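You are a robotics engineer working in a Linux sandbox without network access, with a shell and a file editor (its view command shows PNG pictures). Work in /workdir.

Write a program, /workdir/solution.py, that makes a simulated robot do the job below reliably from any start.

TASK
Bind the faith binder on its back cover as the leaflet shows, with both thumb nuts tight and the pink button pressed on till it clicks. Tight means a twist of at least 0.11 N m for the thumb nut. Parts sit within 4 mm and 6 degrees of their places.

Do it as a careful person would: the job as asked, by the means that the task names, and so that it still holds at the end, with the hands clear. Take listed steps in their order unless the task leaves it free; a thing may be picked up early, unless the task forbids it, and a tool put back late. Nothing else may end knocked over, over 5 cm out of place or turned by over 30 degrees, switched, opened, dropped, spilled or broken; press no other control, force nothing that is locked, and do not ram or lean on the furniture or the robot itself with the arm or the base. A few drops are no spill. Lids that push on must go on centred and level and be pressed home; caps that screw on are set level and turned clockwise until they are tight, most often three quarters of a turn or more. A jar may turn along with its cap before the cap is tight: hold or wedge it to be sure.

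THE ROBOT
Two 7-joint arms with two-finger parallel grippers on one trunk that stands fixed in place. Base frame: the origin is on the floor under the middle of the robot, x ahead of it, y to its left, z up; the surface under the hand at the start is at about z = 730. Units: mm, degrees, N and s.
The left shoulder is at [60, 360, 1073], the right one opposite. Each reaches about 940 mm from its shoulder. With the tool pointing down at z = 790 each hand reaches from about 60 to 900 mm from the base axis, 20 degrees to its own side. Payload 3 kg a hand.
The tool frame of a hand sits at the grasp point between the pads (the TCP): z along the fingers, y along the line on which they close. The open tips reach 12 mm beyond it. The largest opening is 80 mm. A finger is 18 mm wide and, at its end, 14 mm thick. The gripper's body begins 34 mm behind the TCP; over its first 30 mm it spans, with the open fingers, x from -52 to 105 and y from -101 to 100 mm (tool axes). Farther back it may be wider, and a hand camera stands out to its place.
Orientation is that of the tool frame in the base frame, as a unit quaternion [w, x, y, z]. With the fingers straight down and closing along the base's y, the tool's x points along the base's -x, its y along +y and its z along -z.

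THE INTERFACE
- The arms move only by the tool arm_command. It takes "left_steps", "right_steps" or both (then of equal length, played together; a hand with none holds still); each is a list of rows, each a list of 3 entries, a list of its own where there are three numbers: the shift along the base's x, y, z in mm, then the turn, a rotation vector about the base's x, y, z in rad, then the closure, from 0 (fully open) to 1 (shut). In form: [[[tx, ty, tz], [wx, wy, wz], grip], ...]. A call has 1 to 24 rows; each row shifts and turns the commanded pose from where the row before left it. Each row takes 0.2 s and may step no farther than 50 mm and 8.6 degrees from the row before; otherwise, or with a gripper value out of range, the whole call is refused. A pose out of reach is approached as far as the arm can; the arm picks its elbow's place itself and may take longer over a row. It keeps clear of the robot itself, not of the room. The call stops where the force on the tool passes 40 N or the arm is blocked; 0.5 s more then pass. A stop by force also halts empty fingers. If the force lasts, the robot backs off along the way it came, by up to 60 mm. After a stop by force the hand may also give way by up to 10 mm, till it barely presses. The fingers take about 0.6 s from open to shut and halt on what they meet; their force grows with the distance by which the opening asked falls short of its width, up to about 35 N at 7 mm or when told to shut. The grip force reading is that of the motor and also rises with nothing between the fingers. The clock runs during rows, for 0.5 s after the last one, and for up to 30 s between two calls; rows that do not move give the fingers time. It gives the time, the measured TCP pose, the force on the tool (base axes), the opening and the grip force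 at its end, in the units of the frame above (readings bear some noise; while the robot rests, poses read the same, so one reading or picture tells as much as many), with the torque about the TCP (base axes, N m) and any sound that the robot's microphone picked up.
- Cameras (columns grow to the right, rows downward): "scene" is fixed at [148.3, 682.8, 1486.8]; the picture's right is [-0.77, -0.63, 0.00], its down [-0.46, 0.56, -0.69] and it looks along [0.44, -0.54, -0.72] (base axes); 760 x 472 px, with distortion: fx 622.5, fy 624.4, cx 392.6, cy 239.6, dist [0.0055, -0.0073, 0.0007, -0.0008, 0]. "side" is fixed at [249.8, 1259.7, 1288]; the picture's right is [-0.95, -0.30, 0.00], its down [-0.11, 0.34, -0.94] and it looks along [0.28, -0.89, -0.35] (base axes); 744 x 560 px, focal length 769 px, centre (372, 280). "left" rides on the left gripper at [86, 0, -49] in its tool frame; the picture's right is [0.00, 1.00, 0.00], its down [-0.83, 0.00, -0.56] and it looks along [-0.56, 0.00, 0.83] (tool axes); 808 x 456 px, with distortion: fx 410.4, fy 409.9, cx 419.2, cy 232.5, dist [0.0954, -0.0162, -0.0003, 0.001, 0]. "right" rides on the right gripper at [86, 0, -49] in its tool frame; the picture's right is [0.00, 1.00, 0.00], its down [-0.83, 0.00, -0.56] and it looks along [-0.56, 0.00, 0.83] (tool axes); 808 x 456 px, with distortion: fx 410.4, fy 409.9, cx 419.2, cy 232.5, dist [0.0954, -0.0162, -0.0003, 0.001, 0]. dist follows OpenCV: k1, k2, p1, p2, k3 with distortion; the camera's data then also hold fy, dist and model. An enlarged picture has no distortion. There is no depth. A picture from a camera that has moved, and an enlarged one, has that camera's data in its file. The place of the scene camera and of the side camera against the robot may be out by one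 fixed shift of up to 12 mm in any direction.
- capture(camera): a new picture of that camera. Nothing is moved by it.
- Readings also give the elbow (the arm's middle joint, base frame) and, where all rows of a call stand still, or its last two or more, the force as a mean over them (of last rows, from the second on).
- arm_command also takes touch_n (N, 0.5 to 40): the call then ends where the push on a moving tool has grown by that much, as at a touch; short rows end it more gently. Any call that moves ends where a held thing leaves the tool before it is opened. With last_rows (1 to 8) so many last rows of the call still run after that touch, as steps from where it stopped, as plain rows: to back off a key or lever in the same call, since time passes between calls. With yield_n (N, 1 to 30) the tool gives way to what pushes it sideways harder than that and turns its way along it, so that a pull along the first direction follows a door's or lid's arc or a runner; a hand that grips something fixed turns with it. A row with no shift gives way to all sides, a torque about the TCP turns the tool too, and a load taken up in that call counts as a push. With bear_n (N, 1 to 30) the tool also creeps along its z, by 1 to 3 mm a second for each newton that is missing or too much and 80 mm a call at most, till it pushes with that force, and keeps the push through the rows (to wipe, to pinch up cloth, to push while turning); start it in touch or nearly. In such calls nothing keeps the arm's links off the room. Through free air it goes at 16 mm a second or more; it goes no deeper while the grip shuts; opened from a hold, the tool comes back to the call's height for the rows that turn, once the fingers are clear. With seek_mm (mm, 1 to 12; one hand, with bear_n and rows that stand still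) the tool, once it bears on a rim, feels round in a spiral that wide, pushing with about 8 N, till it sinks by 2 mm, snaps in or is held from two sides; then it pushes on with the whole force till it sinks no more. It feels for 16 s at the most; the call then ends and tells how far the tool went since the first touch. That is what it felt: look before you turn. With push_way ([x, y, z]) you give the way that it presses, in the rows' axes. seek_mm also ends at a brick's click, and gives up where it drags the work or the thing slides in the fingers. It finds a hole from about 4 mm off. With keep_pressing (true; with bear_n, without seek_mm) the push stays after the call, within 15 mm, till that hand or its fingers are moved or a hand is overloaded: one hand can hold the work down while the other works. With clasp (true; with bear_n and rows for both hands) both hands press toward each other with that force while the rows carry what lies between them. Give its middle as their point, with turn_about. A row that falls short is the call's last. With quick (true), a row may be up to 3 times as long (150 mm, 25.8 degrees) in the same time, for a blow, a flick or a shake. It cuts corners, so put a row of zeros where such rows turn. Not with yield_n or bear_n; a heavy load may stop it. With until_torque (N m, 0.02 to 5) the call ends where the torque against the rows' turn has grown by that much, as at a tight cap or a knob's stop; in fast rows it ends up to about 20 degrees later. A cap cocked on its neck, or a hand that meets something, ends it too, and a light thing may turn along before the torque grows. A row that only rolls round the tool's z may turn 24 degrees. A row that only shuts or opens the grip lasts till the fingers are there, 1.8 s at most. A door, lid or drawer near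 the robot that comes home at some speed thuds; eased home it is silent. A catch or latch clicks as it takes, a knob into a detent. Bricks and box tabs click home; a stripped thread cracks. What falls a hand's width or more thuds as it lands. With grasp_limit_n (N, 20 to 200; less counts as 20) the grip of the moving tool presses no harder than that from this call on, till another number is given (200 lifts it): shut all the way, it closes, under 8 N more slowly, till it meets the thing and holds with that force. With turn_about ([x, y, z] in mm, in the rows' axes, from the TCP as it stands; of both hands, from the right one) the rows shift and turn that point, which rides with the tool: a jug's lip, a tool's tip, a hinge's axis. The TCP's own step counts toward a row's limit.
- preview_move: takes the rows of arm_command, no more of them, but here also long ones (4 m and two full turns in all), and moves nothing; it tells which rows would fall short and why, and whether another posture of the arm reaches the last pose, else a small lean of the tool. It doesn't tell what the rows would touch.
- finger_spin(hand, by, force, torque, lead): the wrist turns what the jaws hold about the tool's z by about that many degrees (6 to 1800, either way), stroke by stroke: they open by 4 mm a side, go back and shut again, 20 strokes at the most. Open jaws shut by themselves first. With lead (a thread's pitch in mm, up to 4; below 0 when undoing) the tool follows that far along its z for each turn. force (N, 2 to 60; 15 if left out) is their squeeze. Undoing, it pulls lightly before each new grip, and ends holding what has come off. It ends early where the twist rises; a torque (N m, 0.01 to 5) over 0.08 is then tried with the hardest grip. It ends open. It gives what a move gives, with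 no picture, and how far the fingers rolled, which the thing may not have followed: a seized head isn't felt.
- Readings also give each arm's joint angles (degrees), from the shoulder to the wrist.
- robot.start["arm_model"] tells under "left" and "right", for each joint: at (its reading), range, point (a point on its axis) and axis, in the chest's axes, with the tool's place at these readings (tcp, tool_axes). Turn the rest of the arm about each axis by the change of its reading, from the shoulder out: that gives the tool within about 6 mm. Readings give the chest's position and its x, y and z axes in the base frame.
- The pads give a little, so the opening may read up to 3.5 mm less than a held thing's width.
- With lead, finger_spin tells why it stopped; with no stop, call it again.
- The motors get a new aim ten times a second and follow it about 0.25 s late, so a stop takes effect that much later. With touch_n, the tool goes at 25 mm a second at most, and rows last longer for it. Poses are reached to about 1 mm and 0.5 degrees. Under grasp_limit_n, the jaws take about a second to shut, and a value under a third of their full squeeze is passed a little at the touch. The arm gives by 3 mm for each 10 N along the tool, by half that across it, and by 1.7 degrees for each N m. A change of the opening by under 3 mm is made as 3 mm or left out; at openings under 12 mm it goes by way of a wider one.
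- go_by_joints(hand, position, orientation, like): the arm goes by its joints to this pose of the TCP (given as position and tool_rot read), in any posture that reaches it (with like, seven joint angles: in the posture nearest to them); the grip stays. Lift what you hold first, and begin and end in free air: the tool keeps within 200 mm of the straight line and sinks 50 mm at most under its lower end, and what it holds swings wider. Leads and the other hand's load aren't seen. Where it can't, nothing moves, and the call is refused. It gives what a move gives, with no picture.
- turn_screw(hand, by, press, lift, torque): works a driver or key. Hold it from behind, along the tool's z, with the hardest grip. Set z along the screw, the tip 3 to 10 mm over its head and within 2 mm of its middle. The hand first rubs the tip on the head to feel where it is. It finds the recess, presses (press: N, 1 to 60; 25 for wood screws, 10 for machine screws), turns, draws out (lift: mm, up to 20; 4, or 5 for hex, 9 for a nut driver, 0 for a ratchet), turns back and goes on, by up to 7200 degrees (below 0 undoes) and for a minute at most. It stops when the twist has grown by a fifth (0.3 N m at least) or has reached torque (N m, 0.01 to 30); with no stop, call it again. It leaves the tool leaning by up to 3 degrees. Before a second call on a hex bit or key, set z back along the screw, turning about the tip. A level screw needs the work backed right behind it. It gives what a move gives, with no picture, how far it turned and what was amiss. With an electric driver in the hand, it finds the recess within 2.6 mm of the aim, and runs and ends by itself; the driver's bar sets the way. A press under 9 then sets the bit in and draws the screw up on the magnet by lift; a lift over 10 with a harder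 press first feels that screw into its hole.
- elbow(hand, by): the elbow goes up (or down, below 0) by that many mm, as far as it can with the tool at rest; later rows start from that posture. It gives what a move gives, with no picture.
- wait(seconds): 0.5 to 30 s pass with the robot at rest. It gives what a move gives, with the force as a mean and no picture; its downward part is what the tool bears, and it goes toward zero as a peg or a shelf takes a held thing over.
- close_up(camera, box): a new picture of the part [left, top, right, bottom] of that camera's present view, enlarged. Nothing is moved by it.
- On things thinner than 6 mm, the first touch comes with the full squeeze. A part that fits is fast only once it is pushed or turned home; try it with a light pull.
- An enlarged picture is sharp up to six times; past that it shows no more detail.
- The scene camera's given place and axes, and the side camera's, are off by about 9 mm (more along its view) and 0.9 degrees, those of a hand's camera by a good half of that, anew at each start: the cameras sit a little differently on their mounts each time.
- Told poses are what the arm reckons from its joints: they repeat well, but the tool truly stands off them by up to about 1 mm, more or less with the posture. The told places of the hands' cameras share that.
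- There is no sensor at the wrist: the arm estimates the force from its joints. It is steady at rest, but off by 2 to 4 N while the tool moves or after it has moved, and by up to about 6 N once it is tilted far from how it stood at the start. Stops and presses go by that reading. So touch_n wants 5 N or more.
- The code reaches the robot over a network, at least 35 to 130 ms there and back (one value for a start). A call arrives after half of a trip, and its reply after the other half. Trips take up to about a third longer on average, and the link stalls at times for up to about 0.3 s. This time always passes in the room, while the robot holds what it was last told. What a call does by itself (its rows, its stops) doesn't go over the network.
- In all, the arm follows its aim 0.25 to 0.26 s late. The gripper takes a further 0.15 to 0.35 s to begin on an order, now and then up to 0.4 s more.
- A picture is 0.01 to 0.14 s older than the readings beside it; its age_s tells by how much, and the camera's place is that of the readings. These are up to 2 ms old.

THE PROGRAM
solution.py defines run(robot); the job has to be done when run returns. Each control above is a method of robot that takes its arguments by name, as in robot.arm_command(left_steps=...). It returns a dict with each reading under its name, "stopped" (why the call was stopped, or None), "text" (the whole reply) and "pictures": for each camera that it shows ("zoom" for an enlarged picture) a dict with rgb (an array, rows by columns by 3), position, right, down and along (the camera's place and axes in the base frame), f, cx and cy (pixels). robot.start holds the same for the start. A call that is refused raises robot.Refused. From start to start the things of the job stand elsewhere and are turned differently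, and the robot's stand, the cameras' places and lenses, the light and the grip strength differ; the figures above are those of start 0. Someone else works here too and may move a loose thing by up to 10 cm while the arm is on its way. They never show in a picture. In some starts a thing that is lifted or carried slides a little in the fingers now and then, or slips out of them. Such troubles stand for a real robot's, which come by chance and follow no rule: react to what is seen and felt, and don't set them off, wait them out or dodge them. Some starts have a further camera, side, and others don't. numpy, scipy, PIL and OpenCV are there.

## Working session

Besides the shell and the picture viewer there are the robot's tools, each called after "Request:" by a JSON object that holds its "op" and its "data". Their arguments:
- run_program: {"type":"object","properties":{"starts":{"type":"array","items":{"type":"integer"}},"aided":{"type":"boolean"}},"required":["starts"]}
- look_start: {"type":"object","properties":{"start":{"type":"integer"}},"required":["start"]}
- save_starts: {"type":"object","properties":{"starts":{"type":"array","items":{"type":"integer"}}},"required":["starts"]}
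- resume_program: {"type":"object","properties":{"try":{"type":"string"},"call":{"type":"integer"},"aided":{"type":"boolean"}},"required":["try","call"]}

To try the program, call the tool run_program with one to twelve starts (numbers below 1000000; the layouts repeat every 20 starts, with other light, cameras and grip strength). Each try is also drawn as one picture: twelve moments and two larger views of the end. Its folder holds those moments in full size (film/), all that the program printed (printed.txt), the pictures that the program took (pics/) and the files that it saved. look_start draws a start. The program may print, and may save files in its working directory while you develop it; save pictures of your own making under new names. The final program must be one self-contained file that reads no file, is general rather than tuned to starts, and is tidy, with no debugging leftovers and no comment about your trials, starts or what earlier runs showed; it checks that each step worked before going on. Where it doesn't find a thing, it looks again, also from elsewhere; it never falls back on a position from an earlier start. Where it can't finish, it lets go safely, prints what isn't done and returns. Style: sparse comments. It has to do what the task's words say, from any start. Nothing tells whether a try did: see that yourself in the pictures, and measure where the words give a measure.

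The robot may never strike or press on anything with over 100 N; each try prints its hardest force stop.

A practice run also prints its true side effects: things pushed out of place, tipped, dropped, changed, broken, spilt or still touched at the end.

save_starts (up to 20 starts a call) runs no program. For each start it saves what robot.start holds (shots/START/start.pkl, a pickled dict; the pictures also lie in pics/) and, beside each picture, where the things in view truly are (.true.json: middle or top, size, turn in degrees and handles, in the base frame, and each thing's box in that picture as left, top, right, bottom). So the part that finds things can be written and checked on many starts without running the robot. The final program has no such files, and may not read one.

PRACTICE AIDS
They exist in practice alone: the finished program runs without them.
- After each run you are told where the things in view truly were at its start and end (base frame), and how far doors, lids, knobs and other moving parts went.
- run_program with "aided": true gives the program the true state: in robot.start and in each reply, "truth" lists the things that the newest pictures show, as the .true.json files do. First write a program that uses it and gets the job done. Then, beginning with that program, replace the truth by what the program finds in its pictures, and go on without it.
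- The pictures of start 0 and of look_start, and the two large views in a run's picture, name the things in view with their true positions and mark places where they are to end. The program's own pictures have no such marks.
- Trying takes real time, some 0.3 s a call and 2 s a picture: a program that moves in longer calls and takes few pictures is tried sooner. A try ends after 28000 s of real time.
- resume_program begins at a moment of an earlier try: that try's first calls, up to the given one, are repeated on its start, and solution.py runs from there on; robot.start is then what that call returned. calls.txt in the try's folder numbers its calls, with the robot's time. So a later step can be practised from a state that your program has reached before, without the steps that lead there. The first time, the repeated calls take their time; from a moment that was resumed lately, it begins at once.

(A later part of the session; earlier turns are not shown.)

```bash
cd /workdir; cat dev/src/i_job.py
```

```text
LEVEL = (30, 30, 30, 0.01, 0.01, 0.01)
GOOD_FIT = 0.5
# Where the cameras look in a survey: x, y to the arm's own side, distance, yaw to that side, pitch.
SURVEYS = (((770, 250, 450, 0, 10), (480, 230, 410, 0, 32)),
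           ((820, 120, 400, -35, 12), (700, 420, 400, 25, 14), (480, 300, 400, 20, 30), (450, 60, 380, -30, 25)))


class Job:
    def __init__(self, robot):
        self.robot, self.bench = robot, Bench()
        self.arms = left, right = [Arm(robot, name, self.bench) for name in ("left", "right")]
        left.other, right.other = right, left
        self.random, self.setbacks, self.surveys = np.random.default_rng(0), 0, 0

    def jitter(self):
        """Varies the choices after a setback."""
        return self.random.uniform(0, 15 * self.setbacks)

    def scan(self, arm, spots):
        arm.other.park()
        middle, views = self.bench.binder.p[1] if self.bench.binder else 0, []
        for x, y, distance, yaw, pitch in spots:
            pose = arm.facing(vec(x, middle + arm.side * y, MAT), distance, tool(180 + arm.side * yaw, pitch))
            arm.move(*arm.raised(880), pose)
            views.append(arm.look())
        return views

    def begin(self):
        """Checks the hand cameras, then finds the mat, the back cover, its posts and the loose parts."""
        bench, seen = self.bench, []
        around = [(640, 170, 280, yaw, pitch) for yaw, pitch in ((0, 30), (-110, 10), (-40, -14), (55, 5))]
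        for arm in self.arms:
            arm.jaws(80)
            views = self.scan(arm, [*SURVEYS[self.setbacks % 2], *around])
            arm.gain = white_balance(views[-5])
            arm.fix = calibrate(views, vec(660, arm.side * 170, 0))
            for view in views:
                view.correct(arm.fix, arm.gain)
            seen += views
        bench.compose(seen)
        mat = bench.find_mat()
        bench.furnish(fit(CUTTING_MAT, mat, seen, (8, 5, 3, 2), (30, 30, 0.01, 0.01, 0.01, 5))[0])
        pose, score = bench.find_sheet(BACK)
        if score < 0.35:
            raise Trouble("the back cover was not found")
        if pose.R[1, 0] < 0:
            pose = Pose(pose.p, spin(180) @ pose.R)
        bench.binder = fit(BACK, pose, seen, (4, 3, 2, 1), (30, 30, 0.01, 0.01, 0.01, 10))[0]
        bench.take_stock()
        for arm in self.arms[::-1]:
            self.sight_posts(arm)
        if len(self.arms[0].posts) < 2:
            raise Trouble("the posts are out of reach")

    def survey(self):
        views = []
        for arm in sorted(self.arms, key=lambda arm: arm.parked):
            arm.jaws(80)
            views += self.scan(arm, [spot for spots in SURVEYS[:1 + self.surveys % 2] for spot in spots])
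        self.surveys += 1
        self.bench.compose(views)
        self.bench.take_stock()

    def sight_posts(self, arm):
        """Measures the posts' tops with the hand turned as it will be when it brings parts, so that its errors cancel."""
        binder = self.bench.binder
        guesses = [np.r_[binder(hole)[:2], POST_TOP] for hole in BACK.holes]
        for kind, yaw, offset in ((Drum, 90, (0, 0, 60)), (Sheet, 0, (-60, 0, 35))):
            poses = [Pose(np.mean(guesses, 0) + binder.R @ offset, binder.R @ tool(yaw, pitch)) for pitch in (0, 12, 24)]
            poses = [pose for pose in poses[:3 if kind is Sheet else 1] if arm.strain(pose) < np.inf]
            if not poses:
                continue
            arm.travel(poses[0])
            tops = []
            for guess in guesses:
                view = arm.look(guess, 32)
                pose, score = search(POST, [Pose(guess, np.eye(3))], [view], 8, reaches=(1, 0.5, 0.3), give=(9, 9, 0.01) + LEVEL[3:])
                if score < GOOD_FIT:
                    raise Trouble("a post was not found")
                tops.append(pose.p)
            ratio = POST_GAP / norm(tops[0] - tops[1])
            if abs(ratio - 1) > 0.04:
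                raise Trouble("the posts are not as far apart as the holes")
            arm.posts[kind] = [view.camera.p + (top - view.camera.p) * ratio for top in tops]
            note(arm.name, kind.__name__, np.round(arm.posts[kind], 1).tolist(), round(score, 2))

    def vantage(self, arms, point, distance):
        """An arm and a pose from which it sees a point well."""
        bench, options = self.bench, []
        local = bench.binder.inverse()
        for arm in arms:
            for yaw in range(0, 360, 15):
                for pitch in (8, 25, -8):
                    pose = arm.facing(point, distance, tool(yaw, pitch))
                    eye = local((pose @ arm.mount).p)
                    hidden = any(behind(eye, local(point + UP * 3), *box) for box in bench.boxes())
                    cost = arm.strain(pose) + abs(pitch - 8) + 200 * hidden + 60 * (arm is not arms[0]) + self.jitter()
                    options.append((cost + abs(arm.unwound(pose)[0] - arm.unwound(arm.aim)[0]) / 12, arm, pose))
        for cost, arm, pose in sorted(options, key=lambda option: option[0]):
            if cost < np.inf and bench.clearance(pose, 80) > 20:
                return arm, pose
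        raise Trouble("there is no place to look from")

    def inspect(self, thing, arm):
        """Takes a close look at a thing and corrects its pose. Tells whether it is there."""
        model, pose = thing.model, thing.pose
        self.bench.update()
        arm, place = self.vantage([arm, arm.other], pose.p, 250 if isinstance(model, Sheet) else 180)
        arm.travel(place)
        if isinstance(model, Sheet):
            pose, score = seek_sheet(model, pose, arm.look(pose.p, 220), 14, np.arange(-7.5, 8, 1.5))
        else:
            guesses = [Pose(pose.p, R) for R in model.attitudes()]
            pose, score = search(model, guesses, [arm.look(pose.p, 64)], 16, reaches=(1.5, 1, 0.5), give=(30, 30, 4, 30, 30, 30))
        note("inspect", model.name, np.round(pose.p, 1), round(model.tilt(pose.R)), round(score, 2))
        on_post = min(norm((pose.p - top)[:2]) for top in self.arms[0].posts[Drum]) < 6
        if score < GOOD_FIT or on_post:
            return False
        thing.pose = pose
        return True

    def find(self, model, post):
        """A loose part of some kind, seen from close by."""
        bench = self.bench
        for search_round in range(4):
            if search_round:
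                self.survey()
            things = [thing for thing in bench.loose if thing.model is model]
            things.sort(key=lambda thing: norm(thing.pose.p - bench.binder.p))
            plans = {thing: self.plan(thing, post) for thing in things}
            things.sort(key=lambda thing: plans[thing][0].parked if plans[thing] else 2)
            if not things and search_round:
                things = [thing for thing in bench.doubtful if thing.model is model][:3 * search_round]
            for thing in things:
                nearest = min(self.arms, key=lambda arm: norm(arm.shoulder - thing.pose.p))
                if self.inspect(thing, plans[thing][0] if plans.get(thing) else nearest):
                    bench.loose += [thing] * (thing not in bench.loose)
                    return thing
                if thing in bench.loose:
                    break
        raise Trouble(f"the {model.name} was not found")

    def grips(self, arm, thing, final):
        """Clear grips on a thing, the best first. A final grip is one to bring it to the binder with."""
        model, pose = thing.model, thing.pose
        options = []
        if isinstance(model, Sheet):
            for yaw in (0,) if final else (0, 180, 90, 270):
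                for pitch in (0, 12, 24) if final else (0, 12, -12, 24, 36):
                    R = tool(yaw, pitch)
                    low = (FINGER @ R.T)[:, 2].min()
                    grip = pose @ Pose(np.r_[np.mean(model.knob, 1) - (R @ [0, 0, 9])[:2], 1.8 - low], R)
                    options.append((2 * abs(pitch) + 40 * (yaw % 180 > 0), grip))
        else:
            upright = lean(pose.R[:, 2]) < 8
            for yaw in range(0, 360, 15) if upright else azimuth(pose.R[:, 2]) + vec(0, 180):
                for pitch in (0,) if final else (-22, -12, 0, 12, 24, 34, 45):
                    R = tool(yaw, pitch)
                    cost = abs(pitch) / 2 + 4 * self.righting(model, R.T @ pose.R)[1]
                    options += [(cost + 4 * abs(x), Pose(pose.p - R @ [x, 0, 8], R)) for x in (0, -3, 3)]
        found = []
        for cost, grip in options:
            cost += arm.strain(grip)
            if cost == np.inf:
                continue
            opening = self.opening(thing, grip)
            lift = max(0.0, (1.0 if isinstance(model, Sheet) else 2.3) - self.bench.clearance(grip, opening))
            grip = grip.shifted(UP * lift)
            x, _, z = grip.inverse()(pose.p)
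            if lift < 2.5 if isinstance(model, Sheet) else z < 10.7 and abs(x) < 6.5:
                crowded = self.bench.clearance(grip, opening + 10) < 0
                found.append((cost + 5 * lift + 25 * crowded + self.jitter(), grip))
        return [grip for _, grip in sorted(found, key=lambda option: option[0])]

    @staticmethod
    def opening(thing, grip):
        if isinstance(thing.model, Drum):
            return thing.model.width + 10
        return np.abs(grip.R[:, 1] @ thing.pose.R)[:2] @ np.ptp(thing.model.knob, axis=1) + 14

    @staticmethod
    def righting(model, held):
        """The pitch at which a held thing is most nearly upright, and the tilt that remains."""
        pitch = float(np.clip(wrap(np.degrees(np.arctan2(-held[0, 2], -held[2, 2]))), -22, 45))
        pitches = np.arange(-22, 46)
        rise = held[0, 2] * np.sin(np.radians(pitches)) - held[2, 2] * np.cos(np.radians(pitches))
        rise = np.abs(rise) if getattr(model, "either_way", False) else rise
        return pitches[np.argmax(rise)], np.degrees(np.arccos(min(1.0, rise.max())))

    def seat(self, arm, load, post, height):
        """The tool pose that holds a part over its place, with the part's underside at some height above the posts' tops."""
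        model, held = load.model, load.pose
        tops = arm.posts[type(model)]
        if isinstance(model, Sheet):
            R = spin(azimuth(tops[1] - tops[0]) - 90)
            return Pose(np.mean(tops, 0) - R @ model.holes.mean(0) + UP * (height + model.thickness), R) @ held.inverse()
        top = tops[post] if np.isscalar(post) else post
        R = self.bench.binder.R @ tool(90)
        axis = R @ held.R[:, 2]
        R = turn(np.cross(axis * np.sign(axis[2]), UP)) @ R
        return Pose(top + UP * (height + model.height / 2) - R @ held.p, R)

    def plan(self, thing, post, arms=None):
        """An arm and a grip with which a thing can go straight to its place, if there are any."""
        model = thing.model
        if model.tilt(thing.pose.R) > (8 if isinstance(model, Drum) else 15):
            return None
        if arms is None:
            self.bench.update(spare=thing)
        for arm in sorted(self.arms, key=lambda arm: arm.parked):
            if type(model) not in arm.posts:
                continue
            for grip in self.grips(arm, thing, True)[:3]:
                load = Thing(model, grip.inverse() @ thing.pose)
                if max(arm.strain(self.seat(arm, load, post, height)) for height in (15, -50)) < np.inf:
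                    return arm, grip
        return None

    def berths(self, arm, load, near):
        """Tool poses at which a held thing can be set down on a free spot, with the pose it will have there."""
        bench, model = self.bench, load.model
        pitch = self.righting(model, load.pose.R)[0]
        spots = bench.points[::14, ::14][bench.relief.room[::14, ::14] > 30]
        options = []
        for yaw in range(0, 360, 15):
            R = tool(yaw, pitch) @ load.pose.R
            level = spin(azimuth(R[:, 0]))
            prints = spots[:, None] + model.footprint() @ level.T
            grounds = bench.at(bench.ground, prints)
            cost = np.linalg.norm((spots - near)[:, :2], axis=1) + (400 if isinstance(model, Drum) else 150) * (np.ptp(grounds, axis=1) > 0)
            cost += abs(wrap(yaw - angles(arm.aim.R)[0])) / 4 + self.jitter()
            free = bench.at(bench.relief.room, prints).min(1) > 10
            options += [(c, np.r_[spot[:2], z], R, level) for c, spot, z in zip(cost[free], spots[free], grounds[free].max(1))]
        for _, spot, R, level in sorted(options, key=lambda option: option[0]):
            pose = Pose(spot - UP * (model.hull() @ R[2]).min(), R) @ load.pose.inverse()
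            if arm.strain(pose) < 45:
                lift = max(0.5, 1.5 - bench.clearance(pose, model.width + 14))
                if lift < 7:
                    yield pose.shifted(UP * lift), Pose(spot - UP * model.hull()[:, 2].min(), level)

    def ferry(self, thing, post):
        """Sets a thing upright, and to where an arm can take it to the binder."""
        bench = self.bench
        bench.update(spare=thing)
        near = bench.binder.p + vec(-130, 0, 0)
        if isinstance(thing.model, Sheet):
            near = (near + 3 * thing.pose.p) / 4
        for arm in sorted(self.arms, key=lambda arm: norm(arm.shoulder - thing.pose.p)):
            for grip in self.grips(arm, thing, False)[:3]:
                load = Thing(thing.model, grip.inverse() @ thing.pose)
                for berth, rest in islice(self.berths(arm, load, near), 400):
                    if self.plan(Thing(thing.model, rest), post, self.arms):
                        note("ferry", arm.name, np.round(angles(grip.R)), np.round(berth.p), np.round(angles(berth.R)))
                        self.pick(arm, thing, grip)
                        return self.put(arm, berth, rest)
        raise Trouble(f"there is no way to take the {thing.model.name}")

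    def pick(self, arm, thing, grip):
        bench, model = self.bench, thing.model
        held = grip.inverse() @ thing.pose
        bench.update()
        arm.jaws(self.opening(thing, grip) + 4)
        arm.travel(grip.shifted(UP * (55 if isinstance(model, Sheet) else 40)))
        if isinstance(model, Sheet):
            view = arm.look()
            pose, score = seek_sheet(model, thing.pose, view, 8, (-1.5, 0, 1.5))
            self.print = marks(view, model, pose, -1)
        else:
            view = arm.look(thing.pose.p, 45)
            pose, score = search(model, [thing.pose], [view], 8, reaches=(2, 1, 0.5, 0.3), give=(30, 30, 1, 5, 5, 10))
        note("hover", arm.name, model.name, np.round(pose.p - thing.pose.p, 1), round(score, 2), np.round(angles(grip.R)))
        if score < GOOD_FIT - 0.1:
            raise Lost(f"the {model.name} is no longer there")
        if isinstance(model, Sheet):
            grip = Pose(pose.p, spin(azimuth(pose.R[:, 0]) - azimuth(thing.pose.R[:, 0])) @ thing.pose.R) @ held.inverse()
        else:
            grip = grip.shifted((pose.p - thing.pose.p) * [1, 1, 0])
        arm.jaws(self.opening(thing, grip))
        arm.move(grip.shifted(UP * 16), step=15)
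        short = arm.feel(grip)
        if short > 3:
            raise Trouble(f"the fingers met something beside the {model.name}")
        if short:
            arm.move(arm.pose.shifted(UP))
        if isinstance(model, Drum):
            view = arm.look(pose.p, 34)
            close, score = fit(model, pose, [view], (1.5, 0.8, 0.4, 0.25), (3, 3, 1, 2, 2, 2))
            note("at grip", np.round(close.p - pose.p, 2), round(score, 2), np.round(view.hand.inverse()(close.p), 2), short)
            if score < GOOD_FIT - 0.1:
                raise Lost(f"the {model.name} is no longer there")
            pose = close
        held = (view.hand if isinstance(model, Drum) else arm.pose).inverse() @ pose
        arm.jaws(0)
        if abs(arm.width - self.opening(thing, grip) + 12.5) > 4.5:
            arm.release()
            raise Lost(f"the {model.name} was not caught")
        bench.loose.remove(thing)
        bench.update()
        arm.load = Thing(model, held)
        arm.move(arm.aim.shifted(UP * 25), step=10)

    def put(self, arm, berth, rest):
        model = arm.load.model
        arm.travel(berth.shifted(UP * 20))
        arm.feel(berth)
        arm.release()
        self.bench.loose.append(Thing(model, rest))
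        arm.move(arm.aim.shifted(UP * 35), step=15)

    def fetch(self, model, post=None):
        """Returns an arm that holds such a part and can bring it to its place."""
        for _ in range(6):
            thing = self.find(model, post)
            plan = self.plan(thing, post)
            if plan:
                self.pick(plan[0], thing, plan[1])
                return plan[0]
            self.ferry(thing, post)
        raise Trouble(f"the {model.name} could not be set upright within reach")

    def check_load(self, arm):
        """Measures how the hand holds its part. Returns how far that has changed."""
        model, held = arm.load.model, arm.load.pose
        if isinstance(model, Sheet):
            view = arm.look()
            pose, count = follow(model, self.print, view, view.hand @ held)
            score = count / 60
        else:
            view = arm.look(arm.pose(held.p + [0, 0, 5]), 36)
            pose, score = search(model, [view.hand @ held], [view], 4, reaches=(1, 0.5, 0.25), give=(1, 1, 0.4, 3, 3, 3))
        arm.load = Thing(model, view.hand.inverse() @ pose)
        change = np.linalg.norm(arm.load.pose(model.hull()) - held(model.hull()), axis=1).max()
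        note("in hand", np.round(arm.load.pose.p, 2), np.round(arm.load.pose.p - held.p, 2), np.round(np.degrees(Rotation.from_matrix(arm.load.pose.R @ held.R.T).as_rotvec()), 1), round(score, 2), arm.width)
        if score < GOOD_FIT - 0.1:
            raise Trouble(f"the {model.name} has shifted in the fingers")
        return change

    def line_up(self, arm, post):
        """Brings the held part to just above its post. Returns the correction that makes the arm keep to that line."""
        self.bench.update()
        arm.travel(self.seat(arm, arm.load, post, 16))
        self.check_load(arm)
        offset = np.zeros(3)
        for height in (10, 6, 3):
            goal = self.seat(arm, arm.load, post, height)
            arm.move(goal.shifted(offset), step=5)
            offset += (goal.p - arm.pose.p) * [0.7, 0.7, 0]
            note("line", np.round(goal.p - arm.pose.p, 2))
        return offset

    def add_sheet(self, sheet):
        bench = self.bench
        top = bench.top + sheet.thickness + SPACER.height * (len(bench.stack) > 1)
        arm = self.fetch(sheet)
        offset = self.line_up(arm, None)
        short = arm.feel(self.seat(arm, arm.load, None, -7).shifted(offset))
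        note("on posts", short, arm.force, self.check_load(arm))
        short = arm.feel(self.seat(arm, arm.load, None, top - sheet.thickness - POST_TOP - 1).shifted(offset))
        note("down", short, arm.force, np.round(arm.pose.p, 1))
        arm.release()
        arm.move(Pose(np.r_[arm.aim.p[:2], POST_TOP + 35], arm.aim.R), step=15)
        bench.stack.append(sheet)
        bench.top = top
        goal = Pose(np.r_[bench.binder(vec(48 - sheet.holes[0, 0], 0, 0))[:2], top], bench.binder.R)
        pose, score = fit(sheet, goal, [arm.look()])
        note("placed", np.round(pose.p - goal.p, 1), round(lean(pose.R[:, 2]), 1), round(score, 2))

    def add_spacer(self, post):
        bench = self.bench
        arm = self.fetch(SPACER, post)
        offset = self.line_up(arm, post)
        short = arm.feel(self.seat(arm, arm.load, post, -7).shifted(offset))
        note("on post", short, arm.force)
        if short:
            raise Trouble("the spacer did not go on")
        goal = self.seat(arm, arm.load, post, bench.top - POST_TOP).shifted(offset)
        short = arm.feel(Pose(np.r_[goal.p[:2], max(goal.p[2], POST_TOP - 29)], goal.R))
        note("down", short, arm.force, np.round(arm.pose.p, 1))
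        arm.release(10)
        arm.move(Pose(np.r_[arm.aim.p[:2], POST_TOP + 30], arm.aim.R), step=15)
        goal = Pose(np.r_[arm.posts[Drum][post][:2], bench.top + 5], np.eye(3))
        pose, score = fit(SPACER, goal, [arm.look(goal.p, 60)])
        note("placed", np.round(pose.p - goal.p, 1), round(lean(pose.R[:, 2]), 1), round(score, 2))

    def steps(self):
        steps = [("find the binder", self.begin)]
        for page in PAGES:
            steps.append((f"the {page.name}", partial(self.add_sheet, page)))
            steps += [(f"spacer {post + 1} on the {page.name}", partial(self.add_spacer, post)) for post in (0, 1)]
        steps.append(("the front cover", partial(self.add_sheet, FRONT)))
        return steps
```

```bash
cd /workdir; cat dev/src/h_arm.py dev/dbg2.py dev/p3.py dev/p4.py
```

```text
class Arm:
    def __init__(self, robot, name, bench):
        self.robot, self.name, self.bench = robot, name, bench
        self.side = 1 if name == "left" else -1
        self.shoulder = vec(*robot.start["chest position"]) + robot.start["arm_model"][name]["point"][0]
        self.fix, self.gain = Pose(np.zeros(3), np.eye(3)), np.ones(3)
        self.lens = robot.start["pictures"][name]
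        self.closure, self.load, self.other, self.parked = 0.0, None, None, False
        self.posts = {}
        self.read(robot.start)
        self.aim = self.pose
        self.mounts = [self.pose.inverse() @ View(self.lens, self.fix, self.gain).told]
        self.told_mount = self.mounts[0]

    def read(self, reply):
        w, *xyz = reply[self.name + "_tool_rot"]
        self.pose = Pose(vec(*reply[self.name + "_position"]), Rotation.from_quat([*xyz, w]).as_matrix())
        self.width = reply[self.name + "_width"]
        self.force = vec(*reply[self.name + "_wrist_force"])
        self.reply = reply
        return reply

    @property
    def mount(self):
        return self.told_mount @ self.fix

    def wrist(self, pose):
        """How far the wrist is from the shoulder, and about where the last joint stands."""
        flange = pose([0, 0, -207])
        back = self.shoulder - flange
        back[2] += 150
        back = unit(back - back @ pose.R[:, 2] * pose.R[:, 2])
        roll = np.degrees(np.arctan2(back @ pose.R[:, 1], back @ pose.R[:, 0]))
        return norm(flange + 88 * back - self.shoulder), wrap(self.side * roll + 35) - 35

    def strain(self, pose):
        """A cost that grows toward the ends of the reach and of the last joint, and is infinite past them."""
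        reach, roll = self.wrist(pose)
        if not (260 < reach < 711 and -200 < roll < 131) or self.side * (pose.p[1] - self.bench.binder.p[1]) < -150:
            return np.inf
        return max(0, reach - 680) + max(0, 330 - reach) + 2 * max(0, roll - 95) + 2 * max(0, -175 - roll) + abs(roll) / 20

    def unwound(self, pose):
        """Yaw, pitch and roll of a pose, with the yaw counted on as the last joint turns."""
        yaw, pitch, roll = angles(pose.R)
        joint = self.wrist(pose)[1]
        if Rotation.from_matrix(pose.R @ self.pose.R.T).magnitude() < 0.2:
            joint = self.reply[self.name + "_joint angles"][6]
        near = 180 + azimuth(pose.p - self.shoulder) + self.side * joint
        return vec(near + wrap(yaw - near), pitch, roll)

    def send(self, rows, **options):
        self.parked = False
        rows = [[list(map(float, shift)), list(map(float, rotvec)), self.closure] for shift, rotvec in rows]
        for first in range(0, len(rows), 24):
            batch = rows[first:first + 24]
            reply = self.read(self.robot.arm_command(**{self.name + "_steps": batch}, **options))
            for shift, rotvec, _ in batch:
                self.aim = self.aim.nudged(np.r_[shift, rotvec])
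            if reply["stopped"] or norm(self.aim.p - self.pose.p) > 3:
                self.aim = self.pose
                break
        if self.load and self.width < self.load.model.width - 7:
            raise Lost(f"the {self.load.model.name} slipped out of the fingers")
        return reply

    def path(self, first, last, step):
        start, end = self.unwound(first), self.unwound(last)
        count = 1 + int(1.25 * max(norm(last.p - first.p) / step, norm(end - start) / min(7.5, step / 2)))
        share = np.linspace(0, 1, count + 1)
        share = (share + share ** 2 * (3 - 2 * share)) / 2
        return [Pose(first.p + s * (last.p - first.p), tool(*(start + s * (end - start)))) for s in share]

    def rows(self, stations, step):
        rows = []
        for first, last in zip([self.aim] + stations, stations):
            path = self.path(first, last, step)
            rows += [(b.p - a.p, Rotation.from_matrix(b.R @ a.R.T).as_rotvec()) for a, b in zip(path, path[1:])] + [STILL]
        return rows

    def move(self, *stations, step=45):
        reply = self.send(self.rows(list(stations), 30 if self.load and step > 30 else step))
        goal = stations[-1]
        if norm(goal.p - self.pose.p) > 4 or Rotation.from_matrix(goal.R @ self.pose.R.T).magnitude() > 0.04:
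            self.aim = self.pose
            raise Trouble(f"the {self.name} arm did not get there ({reply['stopped']})")

    def feel(self, goal, touch=7.0):
        """Goes straight to a pose, or till it touches something. Returns how far it fell short."""
        reply = self.send(self.rows([goal], 5), touch_n=touch)
        return norm(goal.p - self.pose.p) if reply["stopped"] else 0.0

    def raised(self, z):
        """The stations, one or none, on the way straight up to a height."""
        return [Pose(np.r_[self.aim.p[:2], z], self.aim.R)] if self.aim.p[2] < z - 0.5 else []

    def travel(self, goal):
        """Goes to a pose, above whatever is in the way."""
        self.other.park()
        path = self.path(self.aim, goal, 14)
        floor = [max(pose.p[2] - self.bench.clearance(pose, self.width, self.load) + 12, MAT + 40) for pose in path]
        if all(pose.p[2] >= z for pose, z in zip(path, floor)):
            return self.move(goal)
        if max(floor) > 1080:
            raise Trouble("there is no clear way")
        above = [Pose(np.r_[goal.p[:2], max(floor)], goal.R)] if goal.p[2] < max(floor) else []
        self.move(*self.raised(max(floor)), *above, goal)

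    def park(self):
        if self.parked:
            return
        y = self.bench.binder.p[1] + self.side * 380 if self.bench.binder else self.side * 300
        spot = Pose(vec(540, y, 1020), tool(180))
        self.move(*self.raised(880), spot)
        if abs(self.reply[self.name + "_joint angles"][2]) > 20:
            self.read(self.robot.elbow(hand=self.name, by=150))
            self.aim = self.pose
        self.parked = True

    def jaws(self, opening, **options):
        self.closure = float(np.clip(1 - opening / 80, 0, 1))
        return self.send([STILL], **options)

    def release(self, gap=14):
        self.load = None
        self.jaws(self.width + gap)

    def look(self, point=None, field=None):
        """A picture of the whole view, or of a field that many mm high around a point."""
        size = vec(*self.lens["rgb"].shape[1::-1])
        box = np.r_[0, 0, size]
        if point is not None:
            local = (self.pose @ self.mount).inverse()(point)
            flat = local[:2] / local[2]
            pixel = flat * (1 + self.lens.get("dist", [0])[0] * flat @ flat) * self.lens["f"]
            half = size / 2 * np.clip(field * self.lens["f"] / local[2] / size[1], 1 / 6, 1)
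            middle = np.clip(pixel + [self.lens["cx"], self.lens["cy"]], half, size - half)
            box = np.r_[middle - half, middle + half]
        reply = self.robot.close_up(camera=self.name, box=[int(round(v)) for v in box])
        view = View(reply["pictures"]["zoom"], self.fix, self.gain)
        if len(self.mounts) < 20:
            self.mounts.append(self.pose.inverse() @ view.told)
            self.told_mount = Pose(np.mean([m.p for m in self.mounts], 0),
                                   Rotation.from_matrix([m.R for m in self.mounts]).mean().as_matrix())
        view.hand, view.opening = view.told @ self.told_mount.inverse(), self.width
        return view

    def facing(self, point, distance, R):
        """The tool pose at which the camera looks straight at a point."""
        camera = Pose(np.zeros(3), R) @ self.mount
        return Pose(point - camera([0, 0, distance]), R)


import pickle as _pk, os as _os, time as _time, json as _json, sys as _sys
np.set_printoptions(suppress=True, precision=2, linewidth=200)
_LOG, _FITS, _N = [], [], [0]
_out = open('notes.txt', 'w')
def note(*a):
    print(f'[{_N[0]}|p{len(_LOG) - 1}]', *a, file=_out, flush=True)
def _keep(tag, view, **extra):
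    view.index = len(_LOG)
    ok, buf = cv2.imencode('.jpg', view.raw, [cv2.IMWRITE_JPEG_QUALITY, 97, cv2.IMWRITE_JPEG_SAMPLING_FACTOR, cv2.IMWRITE_JPEG_SAMPLING_FACTOR_444])
    _LOG.append(dict(tag=tag, png=buf.tobytes(), p=view.told.p, R=view.told.R, f=view.f, c=view.centre, hand=(view.hand.p, view.hand.R), opening=view.opening, call=_N[0], **extra))
_look, _fit, _search = Arm.look, fit, search
def _look2(self, *a):
    v = _look(self, *a); _keep('', v, arm=self.name, fix=(self.fix.p, self.fix.R), gain=self.gain); return v
Arm.look = _look2
_depth = [0]
def _name(m): return [k for k, v in globals().items() if v is m][0]
def _rec(model, guess, views, res):
    if not _depth[0]: _FITS.append(dict(model=_name(model), guess=(guess.p, guess.R), views=[v.index for v in views], pose=(res[0].p, res[0].R), score=res[1]))
def fit(model, pose, views, *a, **k):
    r = _fit(model, pose, views, *a, **k); _rec(model, pose, views, r); return r
def search(model, guesses, views, *a, **k):
    _depth[0] += 1
    try: r = _search(model, guesses, views, *a, **k)
    finally: _depth[0] -= 1
    _rec(model, guesses[0], views, r); return r
class _Spy:
    def __init__(s, r): s._r = r
    def __getattr__(s, n):
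        f = getattr(s._r, n)
        if not callable(f) or n == 'Refused': return f
        def g(**k):
            _N[0] += 1
            r = f(**k)
            extra = {q: r[q] for q in r if not q.startswith(('left', 'right', 'chest')) and q not in ('text', 'clock', 'pictures', 'truth') and r[q]}
            if extra or n == 'finger_spin': note('   <', n, extra)
            return r
        return g
class _Pk(_pk.Pickler):
    def persistent_id(s, o):
        if isinstance(o, _Spy): return 'robot'
        if isinstance(o, (Drum, Sheet, Pin)): return _name(o)
        if isinstance(o, type) and o.__name__ in ('Drum', 'Sheet', 'Pin', 'Pose', 'Thing', 'Arm', 'Bench', 'Job', 'Plan', 'Relief'): return o.__name__
def _dump(job, k):
    import gzip
    b = job.bench; keep = b.points, b.relief, b.hue
    b.points = b.relief = b.hue = None
    with gzip.open(f'state{k}.pkl', 'wb', compresslevel=1) as f: _Pk(f).dump((job, _N[0]))
    b.points, b.relief, b.hue = keep
    note('=== state', k, 'after call', _N[0])
def _restore(robot, path):
    import gzip
    class U(_pk.Unpickler):
        def persistent_load(s, i): return robot if i == 'robot' else globals()[i]
    job, _N[0] = U(gzip.open(path)).load()
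    job.bench.points = job.bench.plan.points(); job.bench.update()
    return job
def _save(**extra):
    _pk.dump(dict(log=_LOG, fits=_FITS, **extra), open('log.pkl', 'wb'))


def run(robot):
    robot = _Spy(robot)
    job = Job(robot)
    try:
        for k, (name, step) in enumerate(job.steps()):
            t = _time.process_time()
            step(); note('DONE', name, 'cpu', round(_time.process_time() - t, 1)); _dump(job, k)
    finally:
        _save()


def _say(a, tag):
    r = a.reply
    print(tag, np.round(a.pose.p, 1), np.round(angles(a.pose.R), 1), 'w', a.width, 'F', a.force, 'T', r[a.name + '_wrist_torque'], (r['stopped'] or '')[:150], [l for l in r['text'].split('\n') if not l.startswith(('left', 'right', 'chest', 'clock', 'stopped'))])
def run(robot):
    robot = _Spy(robot)
    job = _restore(robot, '/workdir/runs/011_start9/state13.pkl')
    try:
        for post in (0, 1):
            arm = job.fetch(NUT, post)
            offset = job.line_up(arm, post)
            short = arm.feel(job.seat(arm, arm.load, post, -13).shifted(offset)); _say(arm, f'feel {short:.1f}')
            load, arm.load = arm.load, None
            for k in range(4):
                arm.read(robot.finger_spin(hand=arm.name, by=1800, force=20, torque=0.2, lead=1.0)); _say(arm, 'spin')
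                arm.aim = arm.pose; arm.closure = 1 - arm.width / 80
                arm.stop = arm.reply['stopped'] or arm.reply['fingers rolled'] < 700
                v = arm.look(arm.pose([0, 0, 12]), 50)
                pose, sc = search(NUT, [Pose(arm.pose(load.pose.p), np.eye(3))], [v], 6, reaches=(1, .5, .3)); print(pose.p, sc)
                arm.move(Pose(pose.p + UP * 8.5, tool(180)), step=20)
                if arm.stop: break
            arm.send([(np.zeros(3), -UP * np.radians(0))]); arm.jaws(0); _say(arm, 'shut')
            for k in range(3):
                arm.send([(np.zeros(3), -UP * np.radians(2))] * 2 + [STILL] * 2); _say(arm, 'twist')
            arm.release(); arm.move(arm.aim.shifted(UP * 40))
        _dump(job, 15)
    finally:
        _save()
```

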